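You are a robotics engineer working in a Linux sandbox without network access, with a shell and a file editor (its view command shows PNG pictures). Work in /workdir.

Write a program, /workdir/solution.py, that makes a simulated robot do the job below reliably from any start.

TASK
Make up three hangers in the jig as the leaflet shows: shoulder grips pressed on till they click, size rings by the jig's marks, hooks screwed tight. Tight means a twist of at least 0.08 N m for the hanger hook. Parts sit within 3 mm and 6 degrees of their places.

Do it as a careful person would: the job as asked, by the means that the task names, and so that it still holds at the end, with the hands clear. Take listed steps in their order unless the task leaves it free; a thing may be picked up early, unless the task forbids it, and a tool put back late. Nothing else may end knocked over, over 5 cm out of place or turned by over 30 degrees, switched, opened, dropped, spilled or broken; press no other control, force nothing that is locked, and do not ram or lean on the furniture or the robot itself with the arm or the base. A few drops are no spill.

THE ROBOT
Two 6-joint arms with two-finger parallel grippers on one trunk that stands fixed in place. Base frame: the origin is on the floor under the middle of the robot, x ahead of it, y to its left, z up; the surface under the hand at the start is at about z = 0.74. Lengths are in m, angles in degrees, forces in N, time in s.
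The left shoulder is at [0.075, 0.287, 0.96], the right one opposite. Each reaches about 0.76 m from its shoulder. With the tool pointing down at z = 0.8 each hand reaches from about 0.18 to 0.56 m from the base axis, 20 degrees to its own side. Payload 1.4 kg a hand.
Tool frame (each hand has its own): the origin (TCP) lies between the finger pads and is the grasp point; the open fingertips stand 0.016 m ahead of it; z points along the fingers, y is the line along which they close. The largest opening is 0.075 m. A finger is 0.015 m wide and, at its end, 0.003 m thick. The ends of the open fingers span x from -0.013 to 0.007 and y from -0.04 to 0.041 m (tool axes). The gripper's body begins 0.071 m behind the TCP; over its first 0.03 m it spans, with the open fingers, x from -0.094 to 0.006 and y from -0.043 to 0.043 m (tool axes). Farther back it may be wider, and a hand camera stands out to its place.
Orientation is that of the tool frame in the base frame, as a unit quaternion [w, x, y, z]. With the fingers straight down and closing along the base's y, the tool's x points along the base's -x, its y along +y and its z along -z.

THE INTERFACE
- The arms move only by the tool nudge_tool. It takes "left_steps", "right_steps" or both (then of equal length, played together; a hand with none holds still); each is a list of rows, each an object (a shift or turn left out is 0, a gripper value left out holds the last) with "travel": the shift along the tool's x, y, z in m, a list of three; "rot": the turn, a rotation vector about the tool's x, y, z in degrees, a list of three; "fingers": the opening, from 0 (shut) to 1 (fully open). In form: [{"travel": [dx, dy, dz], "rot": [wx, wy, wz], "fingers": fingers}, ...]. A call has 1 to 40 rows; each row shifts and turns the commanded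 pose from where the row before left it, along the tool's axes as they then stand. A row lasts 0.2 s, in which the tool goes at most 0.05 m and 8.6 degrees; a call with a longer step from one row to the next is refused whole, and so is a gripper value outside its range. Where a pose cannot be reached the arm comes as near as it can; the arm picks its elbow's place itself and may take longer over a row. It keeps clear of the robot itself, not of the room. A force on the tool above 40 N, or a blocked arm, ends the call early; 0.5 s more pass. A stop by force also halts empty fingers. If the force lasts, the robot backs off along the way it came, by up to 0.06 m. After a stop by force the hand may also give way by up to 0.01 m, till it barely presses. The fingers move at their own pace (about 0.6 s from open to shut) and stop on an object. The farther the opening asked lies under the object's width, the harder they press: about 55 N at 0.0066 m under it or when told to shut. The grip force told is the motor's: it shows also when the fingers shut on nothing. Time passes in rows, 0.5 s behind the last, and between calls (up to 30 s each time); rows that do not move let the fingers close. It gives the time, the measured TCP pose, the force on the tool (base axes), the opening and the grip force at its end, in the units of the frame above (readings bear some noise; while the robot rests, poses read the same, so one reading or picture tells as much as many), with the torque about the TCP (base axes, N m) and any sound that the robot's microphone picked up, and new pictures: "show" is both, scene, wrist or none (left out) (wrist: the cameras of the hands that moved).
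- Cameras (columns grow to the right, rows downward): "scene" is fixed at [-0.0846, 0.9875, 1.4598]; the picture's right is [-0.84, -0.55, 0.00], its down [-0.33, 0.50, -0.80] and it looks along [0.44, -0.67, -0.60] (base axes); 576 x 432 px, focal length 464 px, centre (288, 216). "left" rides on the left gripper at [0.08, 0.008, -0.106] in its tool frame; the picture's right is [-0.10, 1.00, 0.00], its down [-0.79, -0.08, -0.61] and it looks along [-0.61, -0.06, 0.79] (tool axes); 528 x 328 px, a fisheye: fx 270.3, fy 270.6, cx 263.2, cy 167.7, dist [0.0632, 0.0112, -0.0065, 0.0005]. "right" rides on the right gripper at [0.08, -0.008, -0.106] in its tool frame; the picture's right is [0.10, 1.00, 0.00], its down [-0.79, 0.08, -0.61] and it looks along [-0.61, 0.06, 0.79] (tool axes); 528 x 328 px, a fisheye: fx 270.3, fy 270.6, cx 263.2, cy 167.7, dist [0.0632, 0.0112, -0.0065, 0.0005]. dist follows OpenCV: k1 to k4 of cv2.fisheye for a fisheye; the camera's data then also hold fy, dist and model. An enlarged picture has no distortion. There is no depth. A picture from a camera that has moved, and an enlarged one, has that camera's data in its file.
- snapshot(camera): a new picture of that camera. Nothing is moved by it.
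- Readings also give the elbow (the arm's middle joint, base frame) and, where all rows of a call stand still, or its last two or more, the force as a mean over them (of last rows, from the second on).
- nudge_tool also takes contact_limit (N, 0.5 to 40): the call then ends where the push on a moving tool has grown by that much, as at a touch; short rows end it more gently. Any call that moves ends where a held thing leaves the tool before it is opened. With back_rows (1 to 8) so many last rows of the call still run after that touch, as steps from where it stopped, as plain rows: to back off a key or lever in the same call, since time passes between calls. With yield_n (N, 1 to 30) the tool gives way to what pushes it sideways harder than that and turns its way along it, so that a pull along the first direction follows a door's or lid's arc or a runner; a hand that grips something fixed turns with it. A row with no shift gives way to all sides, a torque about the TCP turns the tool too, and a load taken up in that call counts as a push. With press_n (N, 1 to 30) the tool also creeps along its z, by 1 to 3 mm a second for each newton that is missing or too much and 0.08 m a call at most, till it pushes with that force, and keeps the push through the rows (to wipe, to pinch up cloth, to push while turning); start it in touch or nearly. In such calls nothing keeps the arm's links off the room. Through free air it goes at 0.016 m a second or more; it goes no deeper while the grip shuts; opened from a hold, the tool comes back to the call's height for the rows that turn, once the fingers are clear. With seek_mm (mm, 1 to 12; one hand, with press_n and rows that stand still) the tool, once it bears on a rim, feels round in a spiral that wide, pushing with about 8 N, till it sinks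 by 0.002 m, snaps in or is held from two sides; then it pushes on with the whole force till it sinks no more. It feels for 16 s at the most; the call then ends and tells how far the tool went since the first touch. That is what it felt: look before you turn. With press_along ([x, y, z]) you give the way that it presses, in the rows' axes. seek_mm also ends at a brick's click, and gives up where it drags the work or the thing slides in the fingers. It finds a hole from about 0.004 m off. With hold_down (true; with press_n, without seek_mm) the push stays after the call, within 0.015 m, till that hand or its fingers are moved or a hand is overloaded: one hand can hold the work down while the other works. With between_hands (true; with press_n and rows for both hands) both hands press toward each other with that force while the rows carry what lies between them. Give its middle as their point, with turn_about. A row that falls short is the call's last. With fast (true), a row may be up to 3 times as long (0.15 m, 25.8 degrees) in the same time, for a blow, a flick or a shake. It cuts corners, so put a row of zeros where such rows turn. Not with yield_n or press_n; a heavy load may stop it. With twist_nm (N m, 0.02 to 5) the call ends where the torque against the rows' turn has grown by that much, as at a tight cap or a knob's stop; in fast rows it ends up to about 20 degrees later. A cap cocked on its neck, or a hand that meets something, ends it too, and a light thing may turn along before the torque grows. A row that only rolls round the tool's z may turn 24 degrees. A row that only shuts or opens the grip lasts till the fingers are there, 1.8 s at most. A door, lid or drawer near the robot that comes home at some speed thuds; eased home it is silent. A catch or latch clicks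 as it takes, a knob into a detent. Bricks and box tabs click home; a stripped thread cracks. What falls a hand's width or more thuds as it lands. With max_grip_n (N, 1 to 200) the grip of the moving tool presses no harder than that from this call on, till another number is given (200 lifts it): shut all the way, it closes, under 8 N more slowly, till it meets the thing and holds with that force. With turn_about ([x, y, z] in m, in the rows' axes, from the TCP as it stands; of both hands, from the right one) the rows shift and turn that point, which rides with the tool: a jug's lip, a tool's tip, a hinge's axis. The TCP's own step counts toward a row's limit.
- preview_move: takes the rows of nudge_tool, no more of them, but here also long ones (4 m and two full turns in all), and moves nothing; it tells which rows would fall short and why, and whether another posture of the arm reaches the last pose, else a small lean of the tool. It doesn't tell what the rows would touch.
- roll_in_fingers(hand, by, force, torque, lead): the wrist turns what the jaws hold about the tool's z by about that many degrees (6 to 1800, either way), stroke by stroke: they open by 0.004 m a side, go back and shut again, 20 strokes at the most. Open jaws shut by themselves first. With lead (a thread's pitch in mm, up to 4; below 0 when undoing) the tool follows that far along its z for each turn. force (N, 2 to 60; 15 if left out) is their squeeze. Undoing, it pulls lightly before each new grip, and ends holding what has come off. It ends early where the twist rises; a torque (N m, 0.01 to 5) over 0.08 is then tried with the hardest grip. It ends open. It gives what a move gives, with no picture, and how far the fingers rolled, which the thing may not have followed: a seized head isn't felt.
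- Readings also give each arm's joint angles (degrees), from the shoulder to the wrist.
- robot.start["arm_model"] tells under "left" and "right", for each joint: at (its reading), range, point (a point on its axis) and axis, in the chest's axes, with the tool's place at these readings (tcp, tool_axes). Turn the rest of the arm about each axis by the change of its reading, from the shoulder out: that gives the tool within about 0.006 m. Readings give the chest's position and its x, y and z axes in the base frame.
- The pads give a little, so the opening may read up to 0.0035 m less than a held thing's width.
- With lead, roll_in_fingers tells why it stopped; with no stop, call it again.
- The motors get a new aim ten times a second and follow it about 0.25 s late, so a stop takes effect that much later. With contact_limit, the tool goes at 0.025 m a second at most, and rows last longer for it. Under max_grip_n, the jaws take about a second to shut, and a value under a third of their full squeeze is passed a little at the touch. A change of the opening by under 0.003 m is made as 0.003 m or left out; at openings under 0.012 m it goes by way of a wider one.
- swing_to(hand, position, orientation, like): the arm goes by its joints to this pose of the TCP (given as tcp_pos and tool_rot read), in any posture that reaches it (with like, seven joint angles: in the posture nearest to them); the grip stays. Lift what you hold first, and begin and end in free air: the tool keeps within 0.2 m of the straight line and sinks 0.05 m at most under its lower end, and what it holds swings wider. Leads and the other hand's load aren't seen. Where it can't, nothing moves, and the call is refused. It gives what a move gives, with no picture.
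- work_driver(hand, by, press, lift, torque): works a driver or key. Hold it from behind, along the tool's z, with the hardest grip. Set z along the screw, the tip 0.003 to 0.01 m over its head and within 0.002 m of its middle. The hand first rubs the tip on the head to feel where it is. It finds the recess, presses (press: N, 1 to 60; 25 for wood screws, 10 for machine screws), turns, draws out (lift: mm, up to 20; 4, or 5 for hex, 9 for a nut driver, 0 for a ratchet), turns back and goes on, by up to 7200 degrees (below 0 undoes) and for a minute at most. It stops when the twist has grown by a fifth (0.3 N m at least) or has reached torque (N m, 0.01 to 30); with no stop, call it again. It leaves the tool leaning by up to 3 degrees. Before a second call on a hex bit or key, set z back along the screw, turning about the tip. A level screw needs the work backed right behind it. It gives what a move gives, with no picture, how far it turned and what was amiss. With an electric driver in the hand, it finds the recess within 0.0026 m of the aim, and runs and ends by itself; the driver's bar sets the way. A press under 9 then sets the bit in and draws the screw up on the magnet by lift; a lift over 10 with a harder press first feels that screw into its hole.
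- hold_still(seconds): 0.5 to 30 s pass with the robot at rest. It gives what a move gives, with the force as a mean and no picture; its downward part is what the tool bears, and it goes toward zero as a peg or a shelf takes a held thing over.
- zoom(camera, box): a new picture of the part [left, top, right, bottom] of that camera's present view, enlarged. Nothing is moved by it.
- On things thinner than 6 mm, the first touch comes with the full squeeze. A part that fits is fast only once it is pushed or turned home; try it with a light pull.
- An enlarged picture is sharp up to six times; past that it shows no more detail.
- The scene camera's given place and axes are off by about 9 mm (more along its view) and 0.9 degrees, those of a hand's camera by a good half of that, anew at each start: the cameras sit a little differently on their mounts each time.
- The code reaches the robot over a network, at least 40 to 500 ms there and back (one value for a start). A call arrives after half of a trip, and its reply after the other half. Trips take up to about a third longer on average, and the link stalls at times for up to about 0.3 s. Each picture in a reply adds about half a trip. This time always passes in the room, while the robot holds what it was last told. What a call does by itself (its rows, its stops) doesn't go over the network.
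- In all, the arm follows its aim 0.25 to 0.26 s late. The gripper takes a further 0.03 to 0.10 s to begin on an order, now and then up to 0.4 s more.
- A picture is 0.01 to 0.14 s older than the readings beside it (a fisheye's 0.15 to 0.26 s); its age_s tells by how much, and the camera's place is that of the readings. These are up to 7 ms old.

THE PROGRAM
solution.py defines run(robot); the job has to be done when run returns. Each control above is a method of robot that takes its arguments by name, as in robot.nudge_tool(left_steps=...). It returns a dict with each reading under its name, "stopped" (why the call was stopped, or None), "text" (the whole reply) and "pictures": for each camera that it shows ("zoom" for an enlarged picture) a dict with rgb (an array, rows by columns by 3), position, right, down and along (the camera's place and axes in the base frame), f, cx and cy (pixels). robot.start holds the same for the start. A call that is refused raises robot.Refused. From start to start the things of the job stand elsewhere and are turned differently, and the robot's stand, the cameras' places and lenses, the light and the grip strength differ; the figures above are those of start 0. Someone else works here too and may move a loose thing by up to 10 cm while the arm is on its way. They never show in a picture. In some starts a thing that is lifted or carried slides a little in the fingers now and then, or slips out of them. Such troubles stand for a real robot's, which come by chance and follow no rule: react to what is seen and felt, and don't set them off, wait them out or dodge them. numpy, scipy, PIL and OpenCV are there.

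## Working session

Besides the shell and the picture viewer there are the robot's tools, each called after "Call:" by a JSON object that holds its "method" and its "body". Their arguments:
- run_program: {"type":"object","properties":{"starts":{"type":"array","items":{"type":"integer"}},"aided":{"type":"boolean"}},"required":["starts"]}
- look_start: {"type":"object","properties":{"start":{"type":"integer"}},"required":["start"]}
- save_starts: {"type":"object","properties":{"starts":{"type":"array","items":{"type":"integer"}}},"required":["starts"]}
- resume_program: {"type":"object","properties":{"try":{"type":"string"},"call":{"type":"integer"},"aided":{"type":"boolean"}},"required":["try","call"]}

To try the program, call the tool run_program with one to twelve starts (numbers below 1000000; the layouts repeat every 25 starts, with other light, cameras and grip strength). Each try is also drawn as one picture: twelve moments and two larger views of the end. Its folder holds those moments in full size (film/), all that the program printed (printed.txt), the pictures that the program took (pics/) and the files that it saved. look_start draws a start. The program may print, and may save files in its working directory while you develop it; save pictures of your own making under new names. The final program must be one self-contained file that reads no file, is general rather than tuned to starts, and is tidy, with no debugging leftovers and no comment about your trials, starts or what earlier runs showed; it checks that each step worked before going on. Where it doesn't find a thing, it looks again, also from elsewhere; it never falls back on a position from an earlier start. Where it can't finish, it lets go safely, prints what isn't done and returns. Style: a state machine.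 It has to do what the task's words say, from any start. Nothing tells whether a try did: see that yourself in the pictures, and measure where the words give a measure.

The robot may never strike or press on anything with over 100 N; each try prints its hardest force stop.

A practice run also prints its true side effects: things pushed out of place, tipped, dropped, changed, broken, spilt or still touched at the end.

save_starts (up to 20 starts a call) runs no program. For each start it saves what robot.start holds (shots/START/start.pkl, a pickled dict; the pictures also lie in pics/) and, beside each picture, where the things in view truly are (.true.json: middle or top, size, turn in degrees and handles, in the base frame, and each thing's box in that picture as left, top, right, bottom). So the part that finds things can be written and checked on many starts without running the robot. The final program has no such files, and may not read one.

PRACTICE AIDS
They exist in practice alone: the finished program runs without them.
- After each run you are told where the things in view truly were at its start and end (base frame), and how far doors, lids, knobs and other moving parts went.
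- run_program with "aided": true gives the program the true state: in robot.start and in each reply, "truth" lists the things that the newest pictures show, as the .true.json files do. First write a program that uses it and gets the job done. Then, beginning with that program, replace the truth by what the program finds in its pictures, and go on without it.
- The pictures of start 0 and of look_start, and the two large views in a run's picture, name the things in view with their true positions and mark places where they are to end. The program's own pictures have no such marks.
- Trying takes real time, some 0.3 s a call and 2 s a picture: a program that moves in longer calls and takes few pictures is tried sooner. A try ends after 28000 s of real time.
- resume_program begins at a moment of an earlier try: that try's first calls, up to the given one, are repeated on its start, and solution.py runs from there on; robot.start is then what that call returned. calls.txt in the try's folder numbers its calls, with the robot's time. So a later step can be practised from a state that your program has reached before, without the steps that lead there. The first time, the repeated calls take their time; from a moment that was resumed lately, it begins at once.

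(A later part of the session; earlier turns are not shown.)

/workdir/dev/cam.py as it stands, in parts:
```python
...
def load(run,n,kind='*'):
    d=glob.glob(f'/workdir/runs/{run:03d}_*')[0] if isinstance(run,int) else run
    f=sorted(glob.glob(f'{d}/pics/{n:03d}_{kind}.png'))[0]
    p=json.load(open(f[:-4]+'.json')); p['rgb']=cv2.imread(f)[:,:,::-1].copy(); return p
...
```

```bash
cd /workdir && cat src/h_planning.py src/i_handling.py dev/h.py build.py dev/lib.py dev/om.py
```

```text
# ---------------------------------------------------------------- choosing arm and grasp

FINGER_TIP = np.array([(6.7, 0, 16), (-2.4, 0, 16), (-11.8, 0, 7.5), (-19.1, 0, -2.2), (7.3, 0, -12)]) * MM
PAD = np.array([-2, 0, 4]) * MM
HOVER, FINGER_ROOM = 34 * MM, 16 * MM
# A tool pose in the thing's frame, the width between the pads, and how unwelcome the grasp is
# for carrying the thing and for setting it in its place.
Grasp = collections.namedtuple('Grasp', 'pose width carrying setting')


def pinch(azimuth, tilt, tip_height):
    """A tool pose whose fingertips end at this height, with their pads about the z axis."""
    pose = aimed(0, tilt)
    pad = carry(pose, [1.5 * MM, 0, 11 * MM])
    return rz(azimuth) @ shift(-pad[0], 0, tip_height - carry(pose, FINGER_TIP)[:, 2].min()) @ pose


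def stud_pinch(azimuth, tilt):
    """A grasp of a lying bar's stud, with the fingers just clear of the wood. In the bar's frame."""
    pose = pinch(azimuth, tilt, 1.2 * MM)
    tip = carry(pose, FINGER_TIP)
    low = np.vstack([np.linspace(a, b, 20) for a, b in itertools.combinations(tip, 2)])
    nearest = low[low[:, 2] < 13 * MM, 0].max()
    return inverse(BAR_LYING) @ shift(BAR_LYING[0, 3] - BAR_HEIGHT - 3.5 * MM - nearest) @ pose


def wood_pinch(y, z, slope, tilt):
    """A grasp across a lying bar at (y, z) in mm, leaning along the wood's slope. In the bar's frame."""
    middle = carry(BAR_LYING, np.array([0, y, z]) * MM)
    return inverse(BAR_LYING) @ shift(*middle[:2]) @ pinch(90 + slope, tilt, 2 * MM)


def loop_span(azimuth, tilt, slope):
    """A grasp across a hook's whole loop, with the pads on a diameter that has this slope."""
    return shift(z=LOOP_HEIGHT) @ ry(-slope) @ aimed(azimuth, tilt) @ shift(*-PAD)


def loop_pinch(azimuth, tilt):
    """A grasp of a hook's wire from both faces of the loop, pointing at the loop's middle."""
    return shift(z=LOOP_HEIGHT) @ aimed(azimuth, tilt) @ shift(z=-LOOP_RADIUS) @ shift(*-PAD)


GRASPS = {
    'bar': [Grasp(stud_pinch(azimuth, tilt), 5 * MM, (tilt / 60) ** 2, ((tilt + 32) / 18) ** 2)
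            for azimuth in (0, 180) for tilt in (-32, -26, -20, -10, 0, 15, 30)] +
           [Grasp(pinch(azimuth, tilt, BAR_HEIGHT + 4 * MM), 5 * MM, (tilt / 70) ** 2, 0.0)
            for azimuth in range(0, 360, 30) for tilt in (0, 15, 30, 45)] +
           [Grasp(wood_pinch(side * y, z, side * slope + turn, tilt), width * MM, (tilt / 60) ** 2 + y / 200, np.inf)
            for y, z, slope, width in ((45, 48.5, -23, 26), (105, 23, -23, 23.5), (155, 9.5, 0, 19))
            for side in (-1, 1) for turn in (0, 180) for tilt in (0, 18, 36)],
    'grip': [Grasp(pinch(azimuth, tilt, 9.5 * MM), 32 * MM, (tilt / 60) ** 2, (tilt / 60) ** 2)
             for azimuth in (0, 180) for tilt in range(-20, 50, 6)],
    'ring': [Grasp(pinch(azimuth, tilt, 3 * MM), 19.5 * MM, (tilt / 60) ** 2, (tilt / 60) ** 2)
             for azimuth in range(0, 360, 20) for tilt in range(-18, 46, 9)],
    'hook': [Grasp(loop_span(azimuth, tilt, slope), 47.5 * MM, (tilt / 90) ** 2, (tilt / 70) ** 2)
             for azimuth in (-90, 90) for tilt in range(-10, 61, 10) for slope in (0, 20, 40)] +
            [Grasp(loop_pinch(azimuth, tilt), 3.5 * MM, (tilt / 90) ** 2, (tilt / 70) ** 2 + 0.3)
             for azimuth in (0, 180) for tilt in range(-10, 61, 10)],
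}
# How a thing may wait on the table between two grasps, with how unwelcome that is.
STANCES = {'bar': [(BAR_LYING, 0.0), (np.eye(4), 0.3)], 'grip': [(np.eye(4), 0.0)], 'ring': [(np.eye(4), 0.0)],
           'hook': [(HOOK_LYING @ rz(turn), 0.0) for turn in (0, 180)]}
REGRASP_COST = 1.0
Transfer = collections.namedtuple('Transfer', 'arm grasp goal final')


def backed(tools, distance):
    """Tool poses drawn back as steeply upward as the pads allow."""
    closing, out = tools[..., :3, 1], np.array(tools)
    out[..., :3, 3] += unit([0, 0, 1] - closing[..., 2:] * closing) * distance
    return out


def free_spots(cell, thing, margin=16 * MM):
    """Poses in which the thing could wait on the table, clear of all else, and their costs."""
    low, size, step = np.array([-0.245, -0.62]), np.array([0.5, 1.26]), 4 * MM
    free = np.pad(np.ones((size / step).astype(int) - 2, np.uint8), 1)
    for shape, pose in cell.obstacles([thing]):
        for solid in shape.solids:
            cells = (carry(inverse(cell.jig.pose) @ pose, solid.corners)[:, :2] - low) / step
            cv2.fillConvexPoly(free, cv2.convexHull(cells[:, ::-1].round().astype(np.int32)), 0)
    room = cv2.distanceTransform(free, cv2.DIST_L2, 3) * step
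    places = np.mgrid[-0.21:0.2:0.03, -0.57:0.58:0.03].reshape(2, -1).T
    spots, costs = [], []
    for (stance, cost), turn in itertools.product(STANCES[thing.kind], range(0, 360, 15)):
        pose = rz(turn) @ stance
        cells = ((places[:, None] + carry(pose, thing.shape.points[::7])[:, :2] - low) / step).round().astype(int)
        cells = cells.clip(0, np.array(free.shape) - 1)
        for place, least in zip(places, room[cells[..., 0], cells[..., 1]].min(1)):
            if least > margin:
                spots.append(cell.jig.pose @ shift(*place) @ pose)
                costs.append(cost + 0.3 * margin / least)
    return spots, costs


def grasp_costs(arm, kind, poses):
    """Strain of each grasp (columns) of a thing at each pose (rows); infinite where the table is in the way."""
    tools = np.array(poses)[:, None] @ np.array([grasp.pose for grasp in GRASPS[kind]])
    corners = hand_shape(40).corners
    corners = corners[ConvexHull(corners).vertices]
    heights = tools[..., 2, :3] @ corners.T + tools[..., 2, 3:] - np.where(corners[:, 2] < -0.03, 6 * MM, -3 * MM)
    costs = np.maximum(*(strain(arm.model.rough_joints(backed(tools, height))) for height in (0, HOVER)))
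    return np.where(heights.min(-1) > TABLE, costs, np.inf)


def hand_is_free(cell, arm, grasp, thing, pose, margin=3 * MM):
    return all(cell.clearance(arm, arm.model.rough_joints(backed(pose @ grasp.pose, height)),
                              grasp.width + FINGER_ROOM, [thing], False, False) > margin for height in (0, HOVER))


def cheapest_route(costs, carrying, setting, waiting, goal_count):
    """The best chain of up to three (pose, grasp, pose) links from the first pose to one of the next `goal_count`."""
    at_pose, steps, best = np.r_[0.0, np.full(len(costs) - 1, np.inf)], [], (np.inf, [])
    for _ in range(3):
        taking = at_pose[:, None] + costs
        leaving = taking.min(0) + carrying + costs
        ending = leaving[1:1 + goal_count] + setting
        steps.append((taking.argmin(0), leaving.argmin(1)))
        if ending.min() < best[0]:
            goal, grasp = np.unravel_index(ending.argmin(), ending.shape)
            links = [(steps[-1][0][grasp], grasp, goal + 1)]
            for origins, grasps in steps[-2::-1]:
                grasp = grasps[links[0][0]]
                links.insert(0, (origins[grasp], grasp, links[0][0]))
            best = (ending.min(), links)
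        at_pose = leaving.min(1) + waiting
    return best


def plan_route(cell, thing, goals, regrasp):
    """The cost and the transfers of the easiest way to bring a thing to one of the goals; none if there is no way."""
    spots, waiting = free_spots(cell, thing) if regrasp else ([], [])
    poses = [thing.pose] + goals + spots
    waiting = np.r_[[np.inf] * (1 + len(goals)), np.array(waiting) + REGRASP_COST]
    choices = list(itertools.product(cell.arms.values(), GRASPS[thing.kind]))
    carrying, setting = np.array([(grasp.carrying, grasp.setting) for _, grasp in choices]).T
    costs = np.hstack([grasp_costs(arm, thing.kind, poses) for arm in cell.arms.values()]).astype(np.float32)
    checked = set()
    for _ in range(400):
        cost, links = cheapest_route(costs, carrying, setting, waiting, len(goals))
        for pose, grasp in {(pose, grasp) for start, grasp, end in links for pose in (start, end)} - checked:
            checked.add((pose, grasp))
            if not hand_is_free(cell, *choices[grasp], thing, poses[pose]):
                costs[pose, grasp] = np.inf
        if all(np.isfinite(costs[[start, end], grasp]).all() for start, grasp, end in links):
            return cost, [Transfer(*choices[grasp], poses[end], end <= len(goals)) for _, grasp, end in links]
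    return np.inf, []


def next_transfer(cell, things, goals):
    """Which of these things to move next toward the goals, and how."""
    for regrasp in (False, True):
        routes = [(*plan_route(cell, thing, goals, regrasp), thing) for thing in things]
        cost, transfers, thing = min(routes, key=lambda route: route[0])
        if cost < 1.6 or (regrasp and transfers):
            return thing, transfers[0]
    raise Trouble('no arm can bring the part to its place')


# ---------------------------------------------------------------- taking and putting

COARSE = np.array([1.0, 1.0, 1.0, 1.0, 1.0, 1.0])


def take(cell, arm, thing, grasp):
    """Comes down on a thing by sight, grips it and lifts it."""
    arm.fingers(grasp.width + FINGER_ROOM)
    cell.travel(arm, arm.joints(backed(thing.pose @ grasp.pose, HOVER)))
    for height in (6 * MM, 0):
        arm.relax()
        radius = {'bar': 0.1, 'hook': 0.065}.get(thing.kind, 0.045)
        point = thing.middle if thing.kind == 'hook' else (thing.pose @ grasp.pose)[:3, 3]
        if not cell.sight(arm, thing, resting_doubt(thing.pose), point, radius):
            raise Trouble(f'the {thing.kind} is not where it was')
        arm.glide(backed(thing.pose @ grasp.pose, height))
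    arm.settle(thing.pose @ grasp.pose, COARSE)
    tool = arm.tool
    arm.fingers(0)
    arm.rest()
    NOTE('gripped', arm, thing)
    if abs(arm.gap - grasp.width + 1.5 * MM) > 3 * MM:
        raise Trouble(f'the fingers did not get the {thing.kind}')
    arm.load, arm.hold = thing, inverse(tool) @ thing.pose
    arm.glide(raised(arm.tool, HOVER))
    arm.relax()
    if not cell.sight_load(arm):
        raise Trouble(f'the {thing.kind} does not sit well in the fingers')


def let_go(arm):
    arm.load.pose = arm.tool @ arm.hold
    arm.load = None
    arm.fingers(arm.gap + FINGER_ROOM)
    arm.glide(backed(arm.tool, HOVER))
    arm.relax()


def put_down(cell, arm, goal):
    """Sets the load on the table."""
    thing = arm.load
    cell.travel(arm, arm.joints(raised(goal @ inverse(arm.hold), HOVER)))
    arm.relax()
    cell.sight_load(arm)
    arm.glide(raised(goal @ inverse(arm.hold), 5 * MM))
    arm.settle(raised(goal @ inverse(arm.hold), 4 * MM), COARSE)
    arm.glide(raised(goal @ inverse(arm.hold), -2 * MM))
    let_go(arm)
    thing.pose = goal
    cell.sight(arm, thing, resting_doubt(goal), radius=0.1 if thing.kind == 'bar' else 0.045)


def slot_bar(cell, arm, goal):
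    bar = arm.load
    cell.travel(arm, arm.joints(raised(goal @ inverse(arm.hold), HOVER)))
    arm.relax()
    cell.register(arm)
    cell.sight_load(arm)
    ok = arm.settle(raised(goal @ inverse(arm.hold), HOVER), np.array([1, 1, 3, 0.5, 1, 0.5]), arm.hold[:3, 3])
    NOTE('settled', arm, ok, goal)
    arm.glide(raised(goal @ inverse(arm.hold), -MM))
    NOTE('down', arm, ok, goal)
    let_go(arm)
    bar.pose = goal
    cell.sight(arm, bar, resting_doubt(goal), radius=0.1)
# dev harness (never part of the final program)
JIGS=[(.4457,.2187),(.596,.068),(.50,.32),(.45,.21),(.46,.20),(.55,.21),(.51,.21),(.455,.37),(.45,.30),(.59,.165),(.515,.215),(.52,.23)]
import os,json
DBG={'n':0,'loud':True}
def NOTE(tag,*a):
    if tag in('sight','load'):
        thing,view,fit=a; DBG['n']+=1; n=DBG['n']
        im=view.rgb[:,:,::-1].copy()
        P=carry(fit.pose,thing.shape.outline(carry(inverse(fit.pose),view.pose[:3,3]))[0]); P=P[unhidden(view,P,())]
        uv=np.round(view.project(P)).astype(int); im[uv[:,1],uv[:,0]]=(0,255,0)
        cv2.putText(im,f'{n} {tag} {thing.kind} {fit.support:.2f}',(4,16),0,.55,(0,255,255),2); cv2.imwrite(f'o{n:03d}.png',im)
        pickle.dump((thing.kind,thing.pose,fit.pose,view.pose,view.focal,view.centre,view.dist,view.rgb),open(f'o{n:03d}.pkl','wb'))
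        d=step_between(thing.pose,fit.pose); d=np.r_[thing.pose[:3,:3]@d[:3],thing.pose[:3,:3]@d[3:]]/MM_DEG
        if DBG['loud']: print(n,tag,thing.kind,f'{fit.support:.2f}/{fit.count}',' '.join(f'{x:.1f}' for x in d))
    elif tag=='gripped': print(' gap',round(a[0].gap/MM,1),end=' ')
    elif tag in('settled','down'):
        arm,ok,goal=a; print(' ',tag,ok,off(goal,arm.tool@arm.hold),arm.reply['stopped'])
    else: print(tag,*a)
def off(a,b): return ' '.join(f'{x:.1f}' for x in step_between(a,b)/MM_DEG)
def save(cell,name):
    r=cell.robot; cell.robot=None
    for a in cell.arms.values(): a.robot=None
    st={'jig':cell.jig.pose,'things':[(t.kind,t.pose,t.colour) for t in cell.things],'arms':{h:{**{k:v for k,v in vars(a).items() if k not in('model','lens','load','reply')},'m':vars(a.model),'lens':vars(a.lens),'load':cell.things.index(a.load) if a.load else None} for h,a in cell.arms.items()}}
    pickle.dump(st,open(name+'.pkl','wb')); cell.robot=r
    for a in cell.arms.values(): a.robot=r
    print('saved',name,'call',r.n)
def restore(robot,path):
    st=pickle.load(open(path,'rb')); c=Cell.__new__(Cell); c.robot=robot; c.jig=Thing('jig',st['jig']); c.things=[Thing(*t) for t in st['things']]; c.arms={}
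    for h,d in st['arms'].items():
        a=c.arms[h]=Arm.__new__(Arm); vars(a).update(d); a.robot=robot; a.model=Calibration(h); vars(a.model).update(d['m']); a.lens=View.__new__(View); vars(a.lens).update(d['lens'])
        a.load=None if d['load'] is None else c.things[d['load']]; a.reply={'clock':0}
    return c
def things_from_truth(T):
    out=[]
    for t in T:
        n=t['name']; x,y,z=t['centre']; yaw=t['yaw']
        if n=='hanger bar' and t['tilt']==90: out.append(Thing('bar',shift(x,y,TABLE)@rz(yaw+90)@BAR_LYING))
        if n=='shoulder grip': out.append(Thing('grip',shift(x,y,TABLE)@rz(yaw-90)))
        if 'ring' in n: out.append(Thing('ring',shift(x,y,TABLE),n.split()[0]))
        if n=='hook holder': out.append(Thing('holder',shift(x,y,TABLE)@rz(yaw+90)))
        if n=='hanger hook': out.append(Thing('hook',shift(x,y,TABLE+HOLDER_HEIGHT)@rz(yaw+180)))
    return out
def park(cell,arm): cell.travel(arm,PARKED)
def use(cell,arm):
    for o in cell.arms.values():
        if o is not arm and abs(o.q-PARKED).max()>5: park(cell,o)
def startup(robot,layout):
    c=Cell(robot); c.things=things_from_truth(robot.start['truth']); c.jig=Thing('jig',shift(*JIGS[layout],TABLE))
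    for a in c.arms.values(): print('cam',a.find_camera(a.lens),end=' '); a.sync(); a.move([PARKED])
    for a in c.arms.values():
        use(c,a)
        for d,steep,turn in((.4,30,0),(.3,55,25),(.27,25,-25),(.25,65,-15)):
            if c.view_from_afar(a,c.jig.middle,d,steep,turn): c.register(a)
    return c
def bring(c,todo,goals,final):
    while True:
        th,t=next_transfer(c,todo,goals); use(c,t.arm)
        print(th.kind,t.arm.hand,'final' if t.final else 'relay',f'tilt {angle_between((th.pose@t.grasp.pose)[:3,2],[0,0,-1]):.0f}>{angle_between((t.goal@t.grasp.pose)[:3,2],[0,0,-1]):.0f}')
        take(c,t.arm,th,t.grasp)
        if t.final: final(c,t.arm,t.goal); todo.remove(th); return th
        put_down(c,t.arm,t.goal)
class Counting:
    def __init__(s,robot,n=0): s.r,s.n,s.start,s.Refused=robot,n,robot.start,robot.Refused
    def __getattr__(s,name):
        def call(**k): out=getattr(s.r,name)(**k); s.n+=1; return out
        return call
import glob,sys
src=''.join(open(f).read() for f in sorted(glob.glob('/workdir/src/[a-y]_*.py')))
if len(sys.argv)>1: src+='\n\nimport pickle,time\nnp.set_printoptions(precision=2,suppress=True,linewidth=200)\n'+''.join(open(a).read() for a in sys.argv[1:])
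else: src+=open('/workdir/src/z_run.py').read()
compile(src,'solution.py','exec'); open('/workdir/solution.py','w').write(src)
import glob,json,pickle,sys,time
_src=''.join(open(f).read() for f in sorted(glob.glob('/workdir/src/[a-y]_*.py')))
exec(compile(_src,'/workdir/dev/_all.py','exec')); open('/workdir/dev/_all.py','w').write(_src)
from mont import mont
np.set_printoptions(precision=2,suppress=True,linewidth=200)
def rundir(run,start='*'): return sorted(glob.glob(f'/workdir/runs/{run:03d}_start{start}'))[0]
def loadpic(run,n,kind='*',start='*'):
    f=sorted(glob.glob(f'{rundir(run,start)}/pics/{n:03d}_{kind}.png'))[0]
    p=json.load(open(f[:-4]+'.json')); p['rgb']=cv2.imread(f)[:,:,::-1].copy(); return p
def overlay(view,items,s=1,screens=(),im=None,col=(0,255,0)):
    if im is None: im=cv2.resize(view.rgb[:,:,::-1],None,fx=s,fy=s,interpolation=cv2.INTER_CUBIC)
    for shape,pose in items:
        P=carry(pose,shape.outline(carry(inverse(pose),view.pose[:3,3]))[0]); P=P[unhidden(view,P,screens)]
        uv=np.round((view.project(P)+.5)*s-.5).astype(int); im[uv[:,1],uv[:,0]]=col
    return im
def wire(view,corners,im,s=1,col=(0,200,255)):
    H=ConvexHull(corners)
    for i,(tri,nb) in enumerate(zip(H.simplices,H.neighbors)):
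        for k in range(3):
            if H.equations[i,:3]@H.equations[nb[k],:3]<0.999:
                a,b=corners[np.delete(tri,k)]; uv=(view.project(a+(b-a)*np.linspace(0,1,12)[:,None])+.5)*s-.5
                cv2.polylines(im,[np.round(uv.clip(-5000,5000)).astype(np.int32)],False,col,1)
    return im
# python3 dev/om.py RUN[:start] COLS SCALE n...  -> montage of overlay pictures
import sys,glob,cv2
from mont import mont
r=sys.argv[1].split(':'); run=sorted(glob.glob(f'/workdir/runs/{int(r[0]):03d}_start'+(r[1] if len(r)>1 else '*')))[0]
mont([cv2.imread(f'{run}/o{int(n):03d}.png') if n.isdigit() else cv2.imread(sorted(glob.glob(f'{run}/{n}*'))[0]) for n in sys.argv[4:]],int(sys.argv[2]),scale=float(sys.argv[3]))
```

```bash
cd /workdir && cat dev/x3.py dev/x4.py dev/x7.py dev/x8.py dev/x10.py dev/mont.py; cat dev/t41.py dev/t42.py; ls shots/0 shots/0/pics; ls runs | tail -30
```

```text
def snap_test(cell,arm,goal):
    grip=arm.load; goal=raised(goal,-13*MM); touch=raised(goal,GRIP_LEG)
    cell.travel(arm,arm.joints(raised(touch@inverse(arm.hold),22*MM))); arm.relax()
    cell.register(arm); cell.sight_load(arm)
    arm.glide(raised(touch@inverse(arm.hold),8*MM)); arm.relax(); cell.register(arm)
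    P=arm.hold[:3,3]
    arm.line_up(touch@inverse(arm.hold),np.array([.4,.4,1,1.2,1.2,1.]),P)
    arm.lower(P,touch[2,3]-6*MM); print('lowered',off(goal,arm.tool@arm.hold),arm.force); arm.relax()
    cell.sight_load(arm); print('seen',off(goal,grip.pose))
    let_go(arm); grip.pose=raised(goal,4*MM)
    cell.sight(arm,grip,np.diag((np.array([1,1,3,3,3,2])*MM_DEG)**2)); print('released',off(goal,grip.pose))
    arm.fingers(0); arm.rest()
    tool=arm.tool; tip=FINGER_TIP[carry(tool,FINGER_TIP)[:,2].argmin()]; top=carry(goal,[0,0,GRIP_HEIGHT+.005])
    press=shift(*(top-carry(tool,tip)))@tool
    arm.glide(raised(press,8*MM)); arm.line_up(press,np.array([.7,1,1,3,3,3.]),tip); arm.lower(tip,top[2]-3*MM)
    q=arm.q.copy(); f0=arm.force
    for F in range(2,31,2):
        r=arm.drive([arm.pushing(arm.q,[0,0,-F],tip)],0.5,dwell=2)
        print(F,(carry(inverse(goal)@arm.tool,tip)/MM).round(1),arm.force-f0,r['stopped'],round(np.linalg.norm(forward(arm.aim,arm.hand)[:3,3]-forward(arm.q,arm.hand)[:3,3])/MM),{k:v for k,v in r.items() if 'sound' in k or 'hear' in k})
        if 'click' in r['text'].lower(): print(r['text'][:300]); break
        if r['stopped']: break
    arm.relax(); arm.glide(raised(arm.tool,HOVER)); arm.fingers(.05); arm.relax(); grip.pose=goal
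    cell.sight(arm,grip,np.diag((np.array([1,1,3,3,3,2])*MM_DEG)**2)); print('pressed',off(goal,grip.pose))
def run(robot):
    c=restore(Counting(robot,249),'/workdir/runs/010_start0/bars.pkl'); todo=c.of_kind('grip')
    for b in c.of_kind('bar'): b.pose=c.jig.pose@shift(round((b.pose[0,3]-c.jig.pose[0,3])/.07)*.07,0,REST_HEIGHT)
    for slot,side in((SLOTS[2],1),(SLOTS[1],-1)):
        bring(c,todo,[c.jig.pose@shift(slot,side*NOTCH_MIDDLE,REST_HEIGHT+NOTCH_HEIGHT+3*MM)@rz(a) for a in(0,180)],snap_test)
    save(c,'grips')
def relative(cell,eye_arm,arm,bar):
    """offset (load origin - stud tip) in one picture, and the ray"""
    tip=carry(bar.pose,[0,0,STUD_HEIGHT]); load=arm.load; load.pose=arm.tool@arm.hold
    view=eye_arm.look(tip-[0,0,.005],.05); pts=[]
    for th,P,d in((bar,[0,0,STUD_HEIGHT],[1.5,1.5,1.5,.3,.5,.3]),(load,[0,0,0],[1.5,1.5,1.5,2,2,.1 if load.kind=='ring' else 3])):
        fit=search_fit(th.shape,view,th.pose,np.diag((np.array(d)*MM_DEG)**2),cell.screens(eye_arm,[th])); NOTE('sight',th,view,fit)
        pts.append(carry(fit.pose,P))
    eye=view.pose[:3,3]; r=[unit(p-eye) for p in pts]; dist=np.linalg.norm(pts[0]-eye)
    return pts[1]-pts[0],r[0],r[1],dist
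def combine(obs,prior):
    A=np.eye(3)/(2*MM)**2; b=A@prior
    for d,r0,r1,dist in obs:
        W=(np.eye(3)-np.outer(r1,r1))/(.1*MM)**2; A=A+W; b=b+W@(dist*(r1-r0))
    return np.linalg.solve(A,b)
def ring_test(cell,arm,goal):
    bar=min(cell.of_kind('bar'),key=lambda b:abs(b.pose[0,3]-goal[0,3])); ring=arm.load; helper=cell.other(arm); touch=raised(goal,6*MM)
    cell.travel(arm,arm.joints(raised(touch@inverse(arm.hold),22*MM))); arm.relax()
    cell.register(arm); cell.sight_load(arm)
    arm.glide(raised(touch@inverse(arm.hold),6*MM)); arm.relax(); cell.register(arm)
    tip=touch[:3,3]; eye=(arm.tool@arm.camera)[:3,3]
    q=cell.side_vantage(helper,np.array([tip+[0,0,.002],tip+[0,0,.006]]),tip-eye); cell.travel(helper,q); helper.relax(); cell.register(helper)
    print('helper',(helper.tool@helper.camera)[:3,3]-tip,'own',eye-tip)
    P=arm.hold[:3,3]
    for k in range(3):
        obs=[relative(cell,e,arm,bar) for e in(arm,helper)]; here=carry(arm.tool,P); prior=here-tip
        d=combine(obs,prior); print('prior',prior/MM,'own',obs[0][0]/MM,'helper',obs[1][0]/MM,'both',d/MM)
        touch[:3,3]=tip=here-d
        q=arm.landing(P,tip[2]); miss=carry(arm.model.tool(q,arm.trend),P)-tip
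        if abs(miss).max()<.25*MM: break
        arm.line_up(touch@inverse(arm.hold),np.array([.15,.15,1,1.5,1.5,20.]),P)
    f0=arm.force
    arm.lower(P,tip[2]-6*MM); print('lowered',off(touch,arm.tool@arm.hold),arm.force-f0); arm.relax()
    obs=[relative(cell,e,arm,bar) for e in(arm,helper)]; print('both',combine(obs,carry(arm.tool,P)-tip)/MM)
    let_go(arm); ring.pose=raised(touch,BAR_HEIGHT-STUD_HEIGHT)
    g=ring.pose; cell.sight(arm,ring,np.diag((np.array([1,1,3,3,3,.1])*MM_DEG)**2)); print('released',off(g,ring.pose))
    park(cell,helper)
def run(robot):
    c=restore(Counting(robot,386),'/workdir/runs/012_start0/grips.pkl')
    for a in c.arms.values(): a.sync()
    for slot,col in zip(SLOTS[:0:-1],('red','green','yellow')):
        bring(c,[r for r in c.of_kind('ring') if r.colour==col],[c.jig.pose@shift(slot,0,REST_HEIGHT+STUD_HEIGHT-6*MM)@rz(a) for a in range(0,360,20)],ring_test)
    save(c,'rings')
def two_views(cell,arm,bar,point,radius=.06):
    views,screens=[],[]; load=arm.load; load.pose=arm.tool@arm.hold
    for eye in (arm,cell.other(arm)):
        view=eye.look(point,radius)
        d=np.diag((np.array([1.5,1.5,1.5,.3,.4,.3])*MM_DEG)**2)
        fit=search_fit(bar.shape,view,bar.pose,d,cell.screens(eye,[bar])+[(load.shape,load.pose)]); NOTE('sight',bar,view,fit)
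        view.pose=bar.pose@inverse(fit.pose)@view.pose; views.append(view)
    d=np.diag((np.array([2,2,2,3,3,3])*MM_DEG)**2); scr=cell.screens(arm,[load])
    best=None
    for v in views:
        s=search_fit(load.shape,v,load.pose,d,scr)
        f=Fit(load.shape,views,load.pose,d,scr,start=s.pose)
        if best is None or f.support>best.support: best=f
    for v in views: NOTE('sight',load,v,best)
    print('  sd',np.sqrt(best.covariance.diagonal())/MM_DEG)
    arm.hold=inverse(arm.tool)@best.pose; load.pose=best.pose
def run(robot):
    c=restore(Counting(robot,684),'/workdir/runs/016_start0/end.pkl'); L,R=c.arms.values()
    for t in c.things:
        if t.kind=='hook': t.pose[2,3]=TABLE+HOLDER_HEIGHT
    bars=sorted(c.of_kind('bar'),key=lambda b:b.pose[0,3])
    for b,s in zip(bars,SLOTS): b.pose=c.jig.pose@shift(s,0,REST_HEIGHT)
    bars[0].pose=shift(0,.005,.005)@bars[0].pose
    for r in c.of_kind('ring'):
        if r.colour=='green': r.pose=raised(bars[1].pose,BAR_HEIGHT)
        if r.colour=='red': c.things.remove(r)
    for a in (L,R):
        a.sync(); a.model.covariance+=np.diag((np.r_[np.zeros(24),[2,2,3,.1,.1,.1],np.zeros(12)])**2)
    for a in (L,R):
        use(c,a)
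        for d,steep,turn in((.3,55,25),(.25,30,-15)):
            if c.view_from_afar(a,c.jig.middle,d,steep,turn): c.register(a)
    c.sight(R,bars[1],resting_doubt(bars[1].pose,MM,.2),radius=.15)
    hook=min(c.of_kind('hook'),key=lambda h:h.pose[0,3]); c.view_from_afar(R,hook.middle,.2,60); c.sight(R,hook,resting_doubt(hook.pose,3*MM,4),radius=.07)
    th,t=next_transfer(c,[hook],[bars[1].pose@shift(z=STUD_HEIGHT)@rz(a) for a in range(0,360,15)])
    arm=t.arm; print(arm.hand,t.grasp.width,(t.goal@t.grasp.pose)[:3,:3])
    take(c,arm,hook,t.grasp); goal=t.goal
    c.travel(arm,arm.joints(raised(goal@inverse(arm.hold),22*MM))); arm.relax()
    c.register(arm); c.sight_load(arm)
    arm.glide(raised(goal@inverse(arm.hold),8*MM)); arm.relax(); c.register(arm)
    tip=goal[:3,3]; eye=(arm.tool@arm.camera)[:3,3]; helper=c.other(arm)
    q=c.side_vantage(helper,np.array([tip+[0,0,.002],tip+[0,0,.01]]),tip-eye); c.travel(helper,q); helper.relax(); c.register(helper)
    for k in range(3):
        two_views(c,arm,bars[1],tip+[0,0,.012]); P=arm.hold[:3,3]
        q=arm.landing(P,tip[2]); miss=carry(arm.model.tool(q,arm.trend),P)-tip; print('miss',miss/MM,off(goal,hook.pose))
        if abs(miss).max()<.25*MM and k: break
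        arm.line_up(goal@inverse(arm.hold),np.array([.15,.15,1,.7,.7,10.]),P)
    save(c,'hook')
def hooksee(c,arm,hook,bar):
    view=arm.look(hook.middle,.07)
    d=np.diag((np.array([1.5,1.5,2,2,2,15])*MM_DEG)**2)
    fit=search_fit(HOOK,view,hook.pose,d,c.screens(arm,[hook])); DBG['loud']=False; NOTE('sight',hook,view,fit); hook.pose=fit.pose
    r=arm.robot.snapshot(camera=arm.hand); T=[t for t in r['truth'] if t['name']=='hanger hook' and t['centre'][2]>.85]
    print('   hook',f'{fit.support:.2f}',(carry(inverse(bar.pose),hook.pose[:3,3])/MM).round(1),round(heading(hook.pose[:3,0])),[(t['centre'],t['yaw']) for t in T])
def run(robot):
    c=restore(Counting(robot,794),'/workdir/runs/019_start0/above.pkl'); L,R=c.arms.values()
    bar=sorted(c.of_kind('bar'),key=lambda b:b.pose[0,3])[1]; hook=max(c.of_kind('hook'),key=lambda h:h.pose[2,3])
    rad=heading(hook.pose[:3,3]-arm_base('left')); now=heading(-L.tool[:3,0])
    def tool(a,dz=0): return shift(*hook.pose[:3,3])@shift(z=dz)@rz(a)@loop_pinch(0,0)
    def arc(a,b,dz=0): return [L.joints(tool(x,dz)) for x in np.linspace(a,b,int(abs(a-b)/10)+2)]
    for stroke in range(14):
        yaw=heading(hook.pose[:3,0]); a0=rad+wrap(yaw-rad-10,180)+10
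        L.move(arc(now,a0),1); L.settle(tool(a0),np.array([1,1,1.5,2,2,2.]),PAD,5); L.fingers(0,20); L.rest()
        a1=max(a0-180,rad-100); print('stroke',round(a0-rad),round(a1-rad),'gap',L.gap,end=' | ')
        A=np.linspace(a0,a1,5)
        for a,b in zip(A,A[1:]):
            r=L.move(arc(a,b,-MM)[1:],.8); print(f'{(L.aim-L.q)[5]:.1f} {L.gap/MM:.1f} {r["left_ft_torque"][2]:.2f} {L.force[2]:.0f} {r.get("heard") or ""}{r["stopped"] or ""}',end=' | ')
            if r['stopped'] or abs(L.aim-L.q)[5]>4 or L.gap>5*MM: break
        tight=r['stopped'] or abs(L.aim-L.q)[5]>4 or L.gap>5*MM
        L.relax(); now=rad+wrap(heading(-L.tool[:3,0])-rad); hook.pose=shift(*hook.pose[:3,3])@rz(yaw+now-a0); L.fingers(.06); print(); hooksee(c,L,hook,bar)
        save(c,f'turned{stroke}')
        if tight: break
def run(robot):
    c=Cell(robot); a=c.arms['left']; a.sync(); a.move([PARKED]); a.fingers(0)
    for r,t,mode in((.66,44,'ramp'),(.66,44,'out'),(.60,28,'ramp'),(.66,44,'press'),(.66,44,'fast')):
        az=33; P=arm_base('left')+[r*np.cos(az*DEG),r*np.sin(az*DEG),0]; P[2]=.74
        T=aimed(az,t); tip=FINGER_TIP[carry(T,FINGER_TIP)[:,2].argmin()]; T=shift(*(P-carry(T,tip)))@T
        g=a.joints(T); a.move([g-[0,12,0,0,0,0],g-[0,3,0,0,0,0]]); a.relax()
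        for k in range(8):
            z=carry(a.tool,tip)[2]; a.lower(tip,z-.01)
            if z-carry(a.tool,tip)[2]<.003: break
        print(mode,r,t,a.q,carry(a.tool,tip)); f0=a.force; p0=carry(a.tool,tip)
        def show(F,rep): print(' ',F,'tip',(carry(a.tool,tip)-p0)/MM,'f',a.force-f0,'dq',(aim-a.q)[1:4],round(np.linalg.norm(forward(aim,'left')[:3,3]-forward(a.q,'left')[:3,3])/MM),rep['stopped'])
        if mode in('ramp','out'):
            d=np.array([0,0,-1.])+(.45*np.array([np.cos(az*DEG),np.sin(az*DEG),0]) if mode=='out' else 0)
            for F in range(4,25,2):
                aim=a.pushing(a.q,d*F,tip); rep=a.drive([aim],.5,dwell=2)
                if F%4==0 or rep['stopped']: show(F,rep)
                if rep['stopped']: break
        elif mode=='fast':
            aim=a.pushing(a.q,np.array([0,0,-18.]),tip); rep=a.drive([aim],1,dwell=2); show(18,rep)
        else:
            aim=a.q
            for k in range(3):
                rep=a._call([{}]*25,press_n=20,press_along=(a.tool[:3,:3].T@[0,0,-1]).tolist(),hold_down=True); show(k,rep); print(a.q,rep['text'][:300] if k==2 else '')
            a.synced=False
        if a.synced: a.relax()
        a.q=a.q-[0,8,0,0,0,0]; a.sync(); a.move([g-[0,12,0,0,0,0]])
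import cv2,sys,glob,numpy as np
def mont(ims,cols,out='/workdir/m.png',scale=1):
    h=max(i.shape[0] for i in ims); w=max(i.shape[1] for i in ims)
    rows=(len(ims)+cols-1)//cols
    M=np.zeros((rows*h,cols*w,3),np.uint8)
    for k,i in enumerate(ims): M[k//cols*h:k//cols*h+i.shape[0],k%cols*w:k%cols*w+i.shape[1]]=i
    if scale!=1: M=cv2.resize(M,None,fx=scale,fy=scale,interpolation=cv2.INTER_AREA if scale<1 else cv2.INTER_CUBIC)
    cv2.imwrite(out,M)
if __name__=='__main__':
    run=glob.glob(f'/workdir/runs/{int(sys.argv[1]):03d}_*')[0]; cols=int(sys.argv[2]); ims=[]
    for a in sys.argv[3:]:
        for f in sorted(glob.glob(f'{run}/pics/{int(a):03d}_*.png')):
            im=cv2.imread(f); cv2.putText(im,a,(4,16),0,0.55,(0,255,255),2); ims.append(im)
    mont(ims,cols)
from lib import *
from scipy.optimize import least_squares
D=[]
for s in (1,2,3):
    for r in pickle.load(open(rundir(21,s)+'/log.pkl','rb')):
        h,raw=r[0],r[9]; w,x,y,z=raw[h+'_tool_rot']
        D.append((s,h,np.delete(raw[h+'_joint angles'],2),np.array(raw[h+'_tcp_pos']),Rotation.from_quat([x,y,z,w]).as_matrix()))
def fk(q,h,p):
    s=SIDE[h]; p=p*MM
    return shift(.06+p[0],s*(.3+p[1]),.96+p[2])@rz(-s*q[0])@shift(SHOULDER_OUT+p[3],p[4])@ry(q[1])@shift(p[5],0,UPPER_ARM+p[6])@ry(q[2])@shift(-FOREARM_OFF+p[7],0,FOREARM+p[8])@ry(q[3])@shift(p[9],0,WRIST+p[10])@rx(-s*(q[4]-90))@shift(p[11],p[12],HAND+p[13])@rz(-s*q[5])@shift(HAND_OFF+p[14],p[15])
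def res(p): return np.concatenate([(fk(q,h,p)[:3,3]-t)/MM for s,h,q,t,R in D]+[p*.1])
r0=res(np.zeros(16))[:-16].reshape(-1,3); print('before',r0.mean(0),r0.std(0))
o=least_squares(res,np.zeros(16)); print(o.x); r=o.fun[:-16].reshape(-1,3); print('after',r.std(0))
for k in range(6): print(D[k*60][:2],r0[k*60:k*60+60].mean(0),r[k*60:k*60+60].mean(0),r[k*60:k*60+60].std(0), [r[k*60+i*12:k*60+i*12+12].mean(0).round(1).tolist() for i in range(5)])
a=np.array([Rotation.from_matrix(R@fk(q,h,o.x)[:3,:3].T).as_rotvec()/DEG for s,h,q,t,R in D]); print(a.mean(0),a.std(0))
from lib import *
out=[]
for s in (1,2,3):
    log=pickle.load(open(rundir(21,s)+'/log.pkl','rb'))
    for k in range(10):
        R=log[k*12:k*12+12]; e=np.array([r[7]-r[4] for r in R[1:]]); q=R[0][4]
        out.append((q[2],f'{s}{R[0][0][0]}{k%5} {q.round(0)} {e.mean(0)} {e.std(0)}'))
        if q[2]<43: print(np.array([np.r_[r[5][1:4],r[6][1:4],r[7][1:4],r[8][1:4]] for r in R]))
for o in sorted(out)[:14]: print(o[1])
shots/0:
pics
start.pkl

shots/0/pics:
000_left.json
000_left.png
000_left.true.json
000_right.json
000_right.png
000_right.true.json
000_scene.json
000_scene.png
000_scene.true.json
002_start0
003_start0
004_start0
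005_start0
005_start1
006_start0
007_start0
008_start0
009_start0
010_start0
011_start0
012_start0
013_start0
014_start0
015_start0
016_start0
017_start0
018_start0
019_start0
020_start0
021_start1
021_start2
021_start3
022_start1
023_start1
```

View /workdir/start0/pics/000_scene.png

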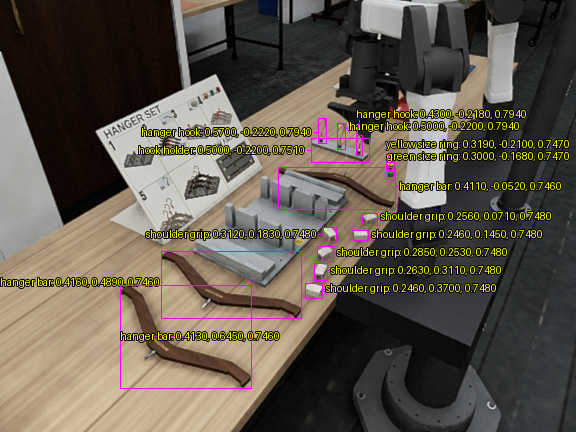

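```bash
cd /workdir && df -h . | tail -1 && du -sh runs && python3 - <<'E'
import json,glob,collections
for s in range(12):
    seen={}
    for f in glob.glob(f'shots/{s}/pics/*.true.json'):
        d=json.load(open(f))
        for t in (d if isinstance(d,list) else d.get('things',d)):
            seen[(t['name'],tuple(t['centre']))]=t
    c=collections.Counter(k[0] for k in seen)
    print(s,dict(c),sorted({k[1][2] for k in seen}))
E
ls runs/018_start0 | head -30; tail -5 runs/018_start0/calls.txt | cut -c1-200; ls runs/018_start0/pics | tail -8; cat dev/truthcell.py dev/t27.py
```

```text
/dev/vda        252G  2.4G   79G   3% /
922M	runs
0 {'hanger bar': 3, 'red size ring': 1, 'green size ring': 1, 'yellow size ring': 1, 'hanger hook': 3, 'shoulder grip': 6, 'hook holder': 1} [0.746, 0.747, 0.748, 0.751, 0.794]
1 {'hanger bar': 3, 'red size ring': 1, 'green size ring': 1, 'yellow size ring': 1, 'hanger hook': 3, 'shoulder grip': 6, 'hook holder': 1} [0.746, 0.747, 0.748, 0.751, 0.794]
2 {'hanger bar': 3, 'red size ring': 1, 'green size ring': 1, 'yellow size ring': 1, 'hanger hook': 3, 'shoulder grip': 6, 'hook holder': 1} [0.746, 0.747, 0.748, 0.751, 0.794]
3 {'hanger bar': 3, 'red size ring': 1, 'green size ring': 1, 'yellow size ring': 1, 'hanger hook': 3, 'shoulder grip': 6, 'hook holder': 1} [0.746, 0.747, 0.748, 0.751, 0.794]
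4 {'hanger bar': 3, 'red size ring': 1, 'green size ring': 1, 'yellow size ring': 1, 'hanger hook': 3, 'shoulder grip': 6, 'hook holder': 1} [0.746, 0.747, 0.748, 0.751, 0.794]
5 {'hanger bar': 3, 'red size ring': 1, 'green size ring': 1, 'yellow size ring': 1, 'hanger hook': 3, 'shoulder grip': 6, 'hook holder': 1} [0.746, 0.747, 0.748, 0.751, 0.794]
6 {'hanger bar': 3, 'red size ring': 1, 'green size ring': 1, 'yellow size ring': 1, 'hanger hook': 3, 'shoulder grip': 6, 'scrap tray': 1} [0.746, 0.747, 0.748, 0.755, 0.794]
7 {'hanger bar': 3, 'red size ring': 1, 'green size ring': 1, 'yellow size ring': 1, 'hanger hook': 3, 'shoulder grip': 6, 'scrap tray': 1} [0.746, 0.747, 0.748, 0.755, 0.794]
8 {'hanger bar': 3, 'red size ring': 1, 'green size ring': 1, 'yellow size ring': 1, 'hanger hook': 3, 'shoulder grip': 6, 'scrap tray': 1} [0.746, 0.747, 0.748, 0.755, 0.794]
9 {'hanger bar': 3, 'red size ring': 1, 'green size ring': 1, 'yellow size ring': 1, 'hanger hook': 3, 'shoulder grip': 6, 'hook holder': 1} [0.746, 0.747, 0.748, 0.751, 0.794]
10 {'hanger bar': 3, 'red size ring': 1, 'green size ring': 1, 'yellow size ring': 1, 'hanger hook': 3, 'shoulder grip': 6, 'hook holder': 1} [0.746, 0.747, 0.748, 0.751, 0.794]
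11 {'hanger bar': 3, 'red size ring': 1, 'green size ring': 1, 'yellow size ring': 1, 'hanger hook': 3, 'shoulder grip': 6, 'scrap tray': 1} [0.746, 0.747, 0.748, 0.755, 0.794]
calls.txt
film
film.png
hook.pkl
o001.pkl
o001.png
o002.pkl
o002.png
o003.pkl
o003.png
o004.pkl
o004.png
o005.pkl
o005.png
o006.pkl
o006.png
o007.pkl
o007.png
o008.pkl
o008.png
o009.pkl
o009.png
o010.pkl
o010.png
o011.pkl
o011.png
o012.pkl
o012.png
o013.pkl
o013.png
777 1171.4 s nudge_tool
778 1173.0 s nudge_tool
779 1174.6 s nudge_tool
780 1176.2 s nudge_tool
781 1177.7 s nudge_tool
810_zoom.json
810_zoom.png
811_zoom.json
811_zoom.png
829_zoom.json
829_zoom.png
830_zoom.json
830_zoom.png
def things_from_truth(T):
    out=[]
    for t in T:
        n=t['name']; x,y,z=t['centre']; yaw=t['yaw']
        if n=='hanger bar' and t['tilt']==90: out.append(Thing('bar',shift(x,y,TABLE)@rz(yaw+90)@BAR_LYING))
        if n=='shoulder grip': out.append(Thing('grip',shift(x,y,TABLE)@rz(yaw-90)))
        if 'ring' in n: out.append(Thing('ring',shift(x,y,TABLE),n.split()[0]))
        if n=='hook holder': out.append(Thing('holder',shift(x,y,TABLE)@rz(yaw+90)))
        if n=='hanger hook': out.append(Thing('hook',shift(x,y,TABLE+HOLDER_HEIGHT)@rz(yaw+180)))
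    return out
from lib import *
exec(open('truthcell.py').read())
JIGS=[(.4457,.2187),(.596,.068),(.50,.32),(.45,.21),(.46,.20),(.55,.21),(.51,.21),(.455,.37),(.45,.30),(.59,.165),(.515,.215),(.52,.23)]
def cell_for(i):
    class R: start=pickle.load(open(f'../shots/{i}/start.pkl','rb'))
    T={(t['name'],tuple(t['centre'])):t for f in glob.glob(f'../shots/{i}/pics/*.true.json') for t in json.load(open(f))['things']}
    c=Cell(R); c.things=things_from_truth(T.values()); c.jig=Thing('jig',shift(*JIGS[i],TABLE))
    for a in c.arms.values(): a.model.state[4]=[12,-3,-6,0,-.7,0]
    return c
def desc(p,start): 
    T=start@p.grasp.pose; G=p.goal@p.grasp.pose
    return f"{p.arm.hand[0]}{'W%d_'%(p.grasp.pose[1,3]*1000) if np.isinf(p.grasp.setting) else ''}{angle_between(T[:3,2],[0,0,-1]):.0f}>{angle_between(G[:3,2],[0,0,-1]):.0f}({strain(p.arm.joints(T)):.1f},{strain(p.arm.joints(G)):.1f})"
def work(c,todo,goals):
    out='['
    for k in range(5):
        try: b,p=next_transfer(c,todo,goals)
        except Trouble: return out+'FAIL] ',None
        out+=desc(p,b.pose)+' '; b.pose=p.goal
        if p.final: todo.remove(b); return out+'] ',b
    return out+'LOOP] ',None
if __name__=='__main__':
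  for i in map(int,sys.argv[1:]):
    c=cell_for(i); out=f'{i}:'; t0=time.time(); todo=c.of_kind('bar')
    for slot in SLOTS[::-1][:len(todo)]:
        out+=work(c,todo,[c.jig.pose@shift(slot,0,REST_HEIGHT)@rz(a) for a in(0,180)])[0]
    print(out,round(time.time()-t0,1),flush=True)
```

```bash
cd /workdir && cat runs/018_start0/printed.txt | head -20; rm -f m.png; python3 dev/om.py 18 3 0.8 6 7 8 9 10 11
```

```text
1 sight jig 0.85/700 -1.1 0.4 -1.5 0.1 -0.0 0.0
2 sight jig 0.87/696 0.9 0.9 0.2 0.1 0.0 0.1
3 sight jig 0.85/700 1.4 -1.3 -1.6 -0.0 0.0 -0.2
4 sight jig 0.84/700 -1.7 2.9 2.2 0.2 -0.0 0.2
5 sight bar 0.87/315 3.9 2.9 3.1 0.3 -0.3 -0.1
6 sight hook 0.91/242 0.4 -1.9 -0.3 -0.1 -0.2 0.6
right 0.0475 [[-0.8   0.38  0.47]
 [ 0.59  0.66  0.46]
 [-0.13  0.65 -0.75]]
7 sight hook 0.84/253 -0.2 1.5 -0.3 0.1 -0.0 -0.2
8 sight hook 0.87/273 -0.3 0.1 0.5 0.1 0.0 -0.3
 gap 46.3 9 load hook 0.88/250 0.3 -0.6 -0.2 0.6 0.3 0.2
10 sight jig 0.87/700 -0.9 1.2 -0.2 0.1 0.1 0.2
11 load hook 0.87/251 -0.1 0.0 0.2 0.1 -0.3 0.2
12 sight jig 0.87/700 -0.7 -0.0 -0.8 -0.0 0.0 0.0
13 sight jig 0.84/700 -0.2 -1.3 1.2 -0.0 0.1 -0.1
14 sight bar 0.98/149 -2.4 -1.6 -3.5 -0.2 -0.1 0.2
15 sight bar 0.87/145 -3.4 -0.4 -2.2 -0.3 -0.0 0.1
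16 sight hook 0.77/406 3.2 1.2 2.3 -0.2 0.5 -0.7
17 sight hook 0.77/406 3.2 1.2 2.3 -0.2 0.5 -0.7
```

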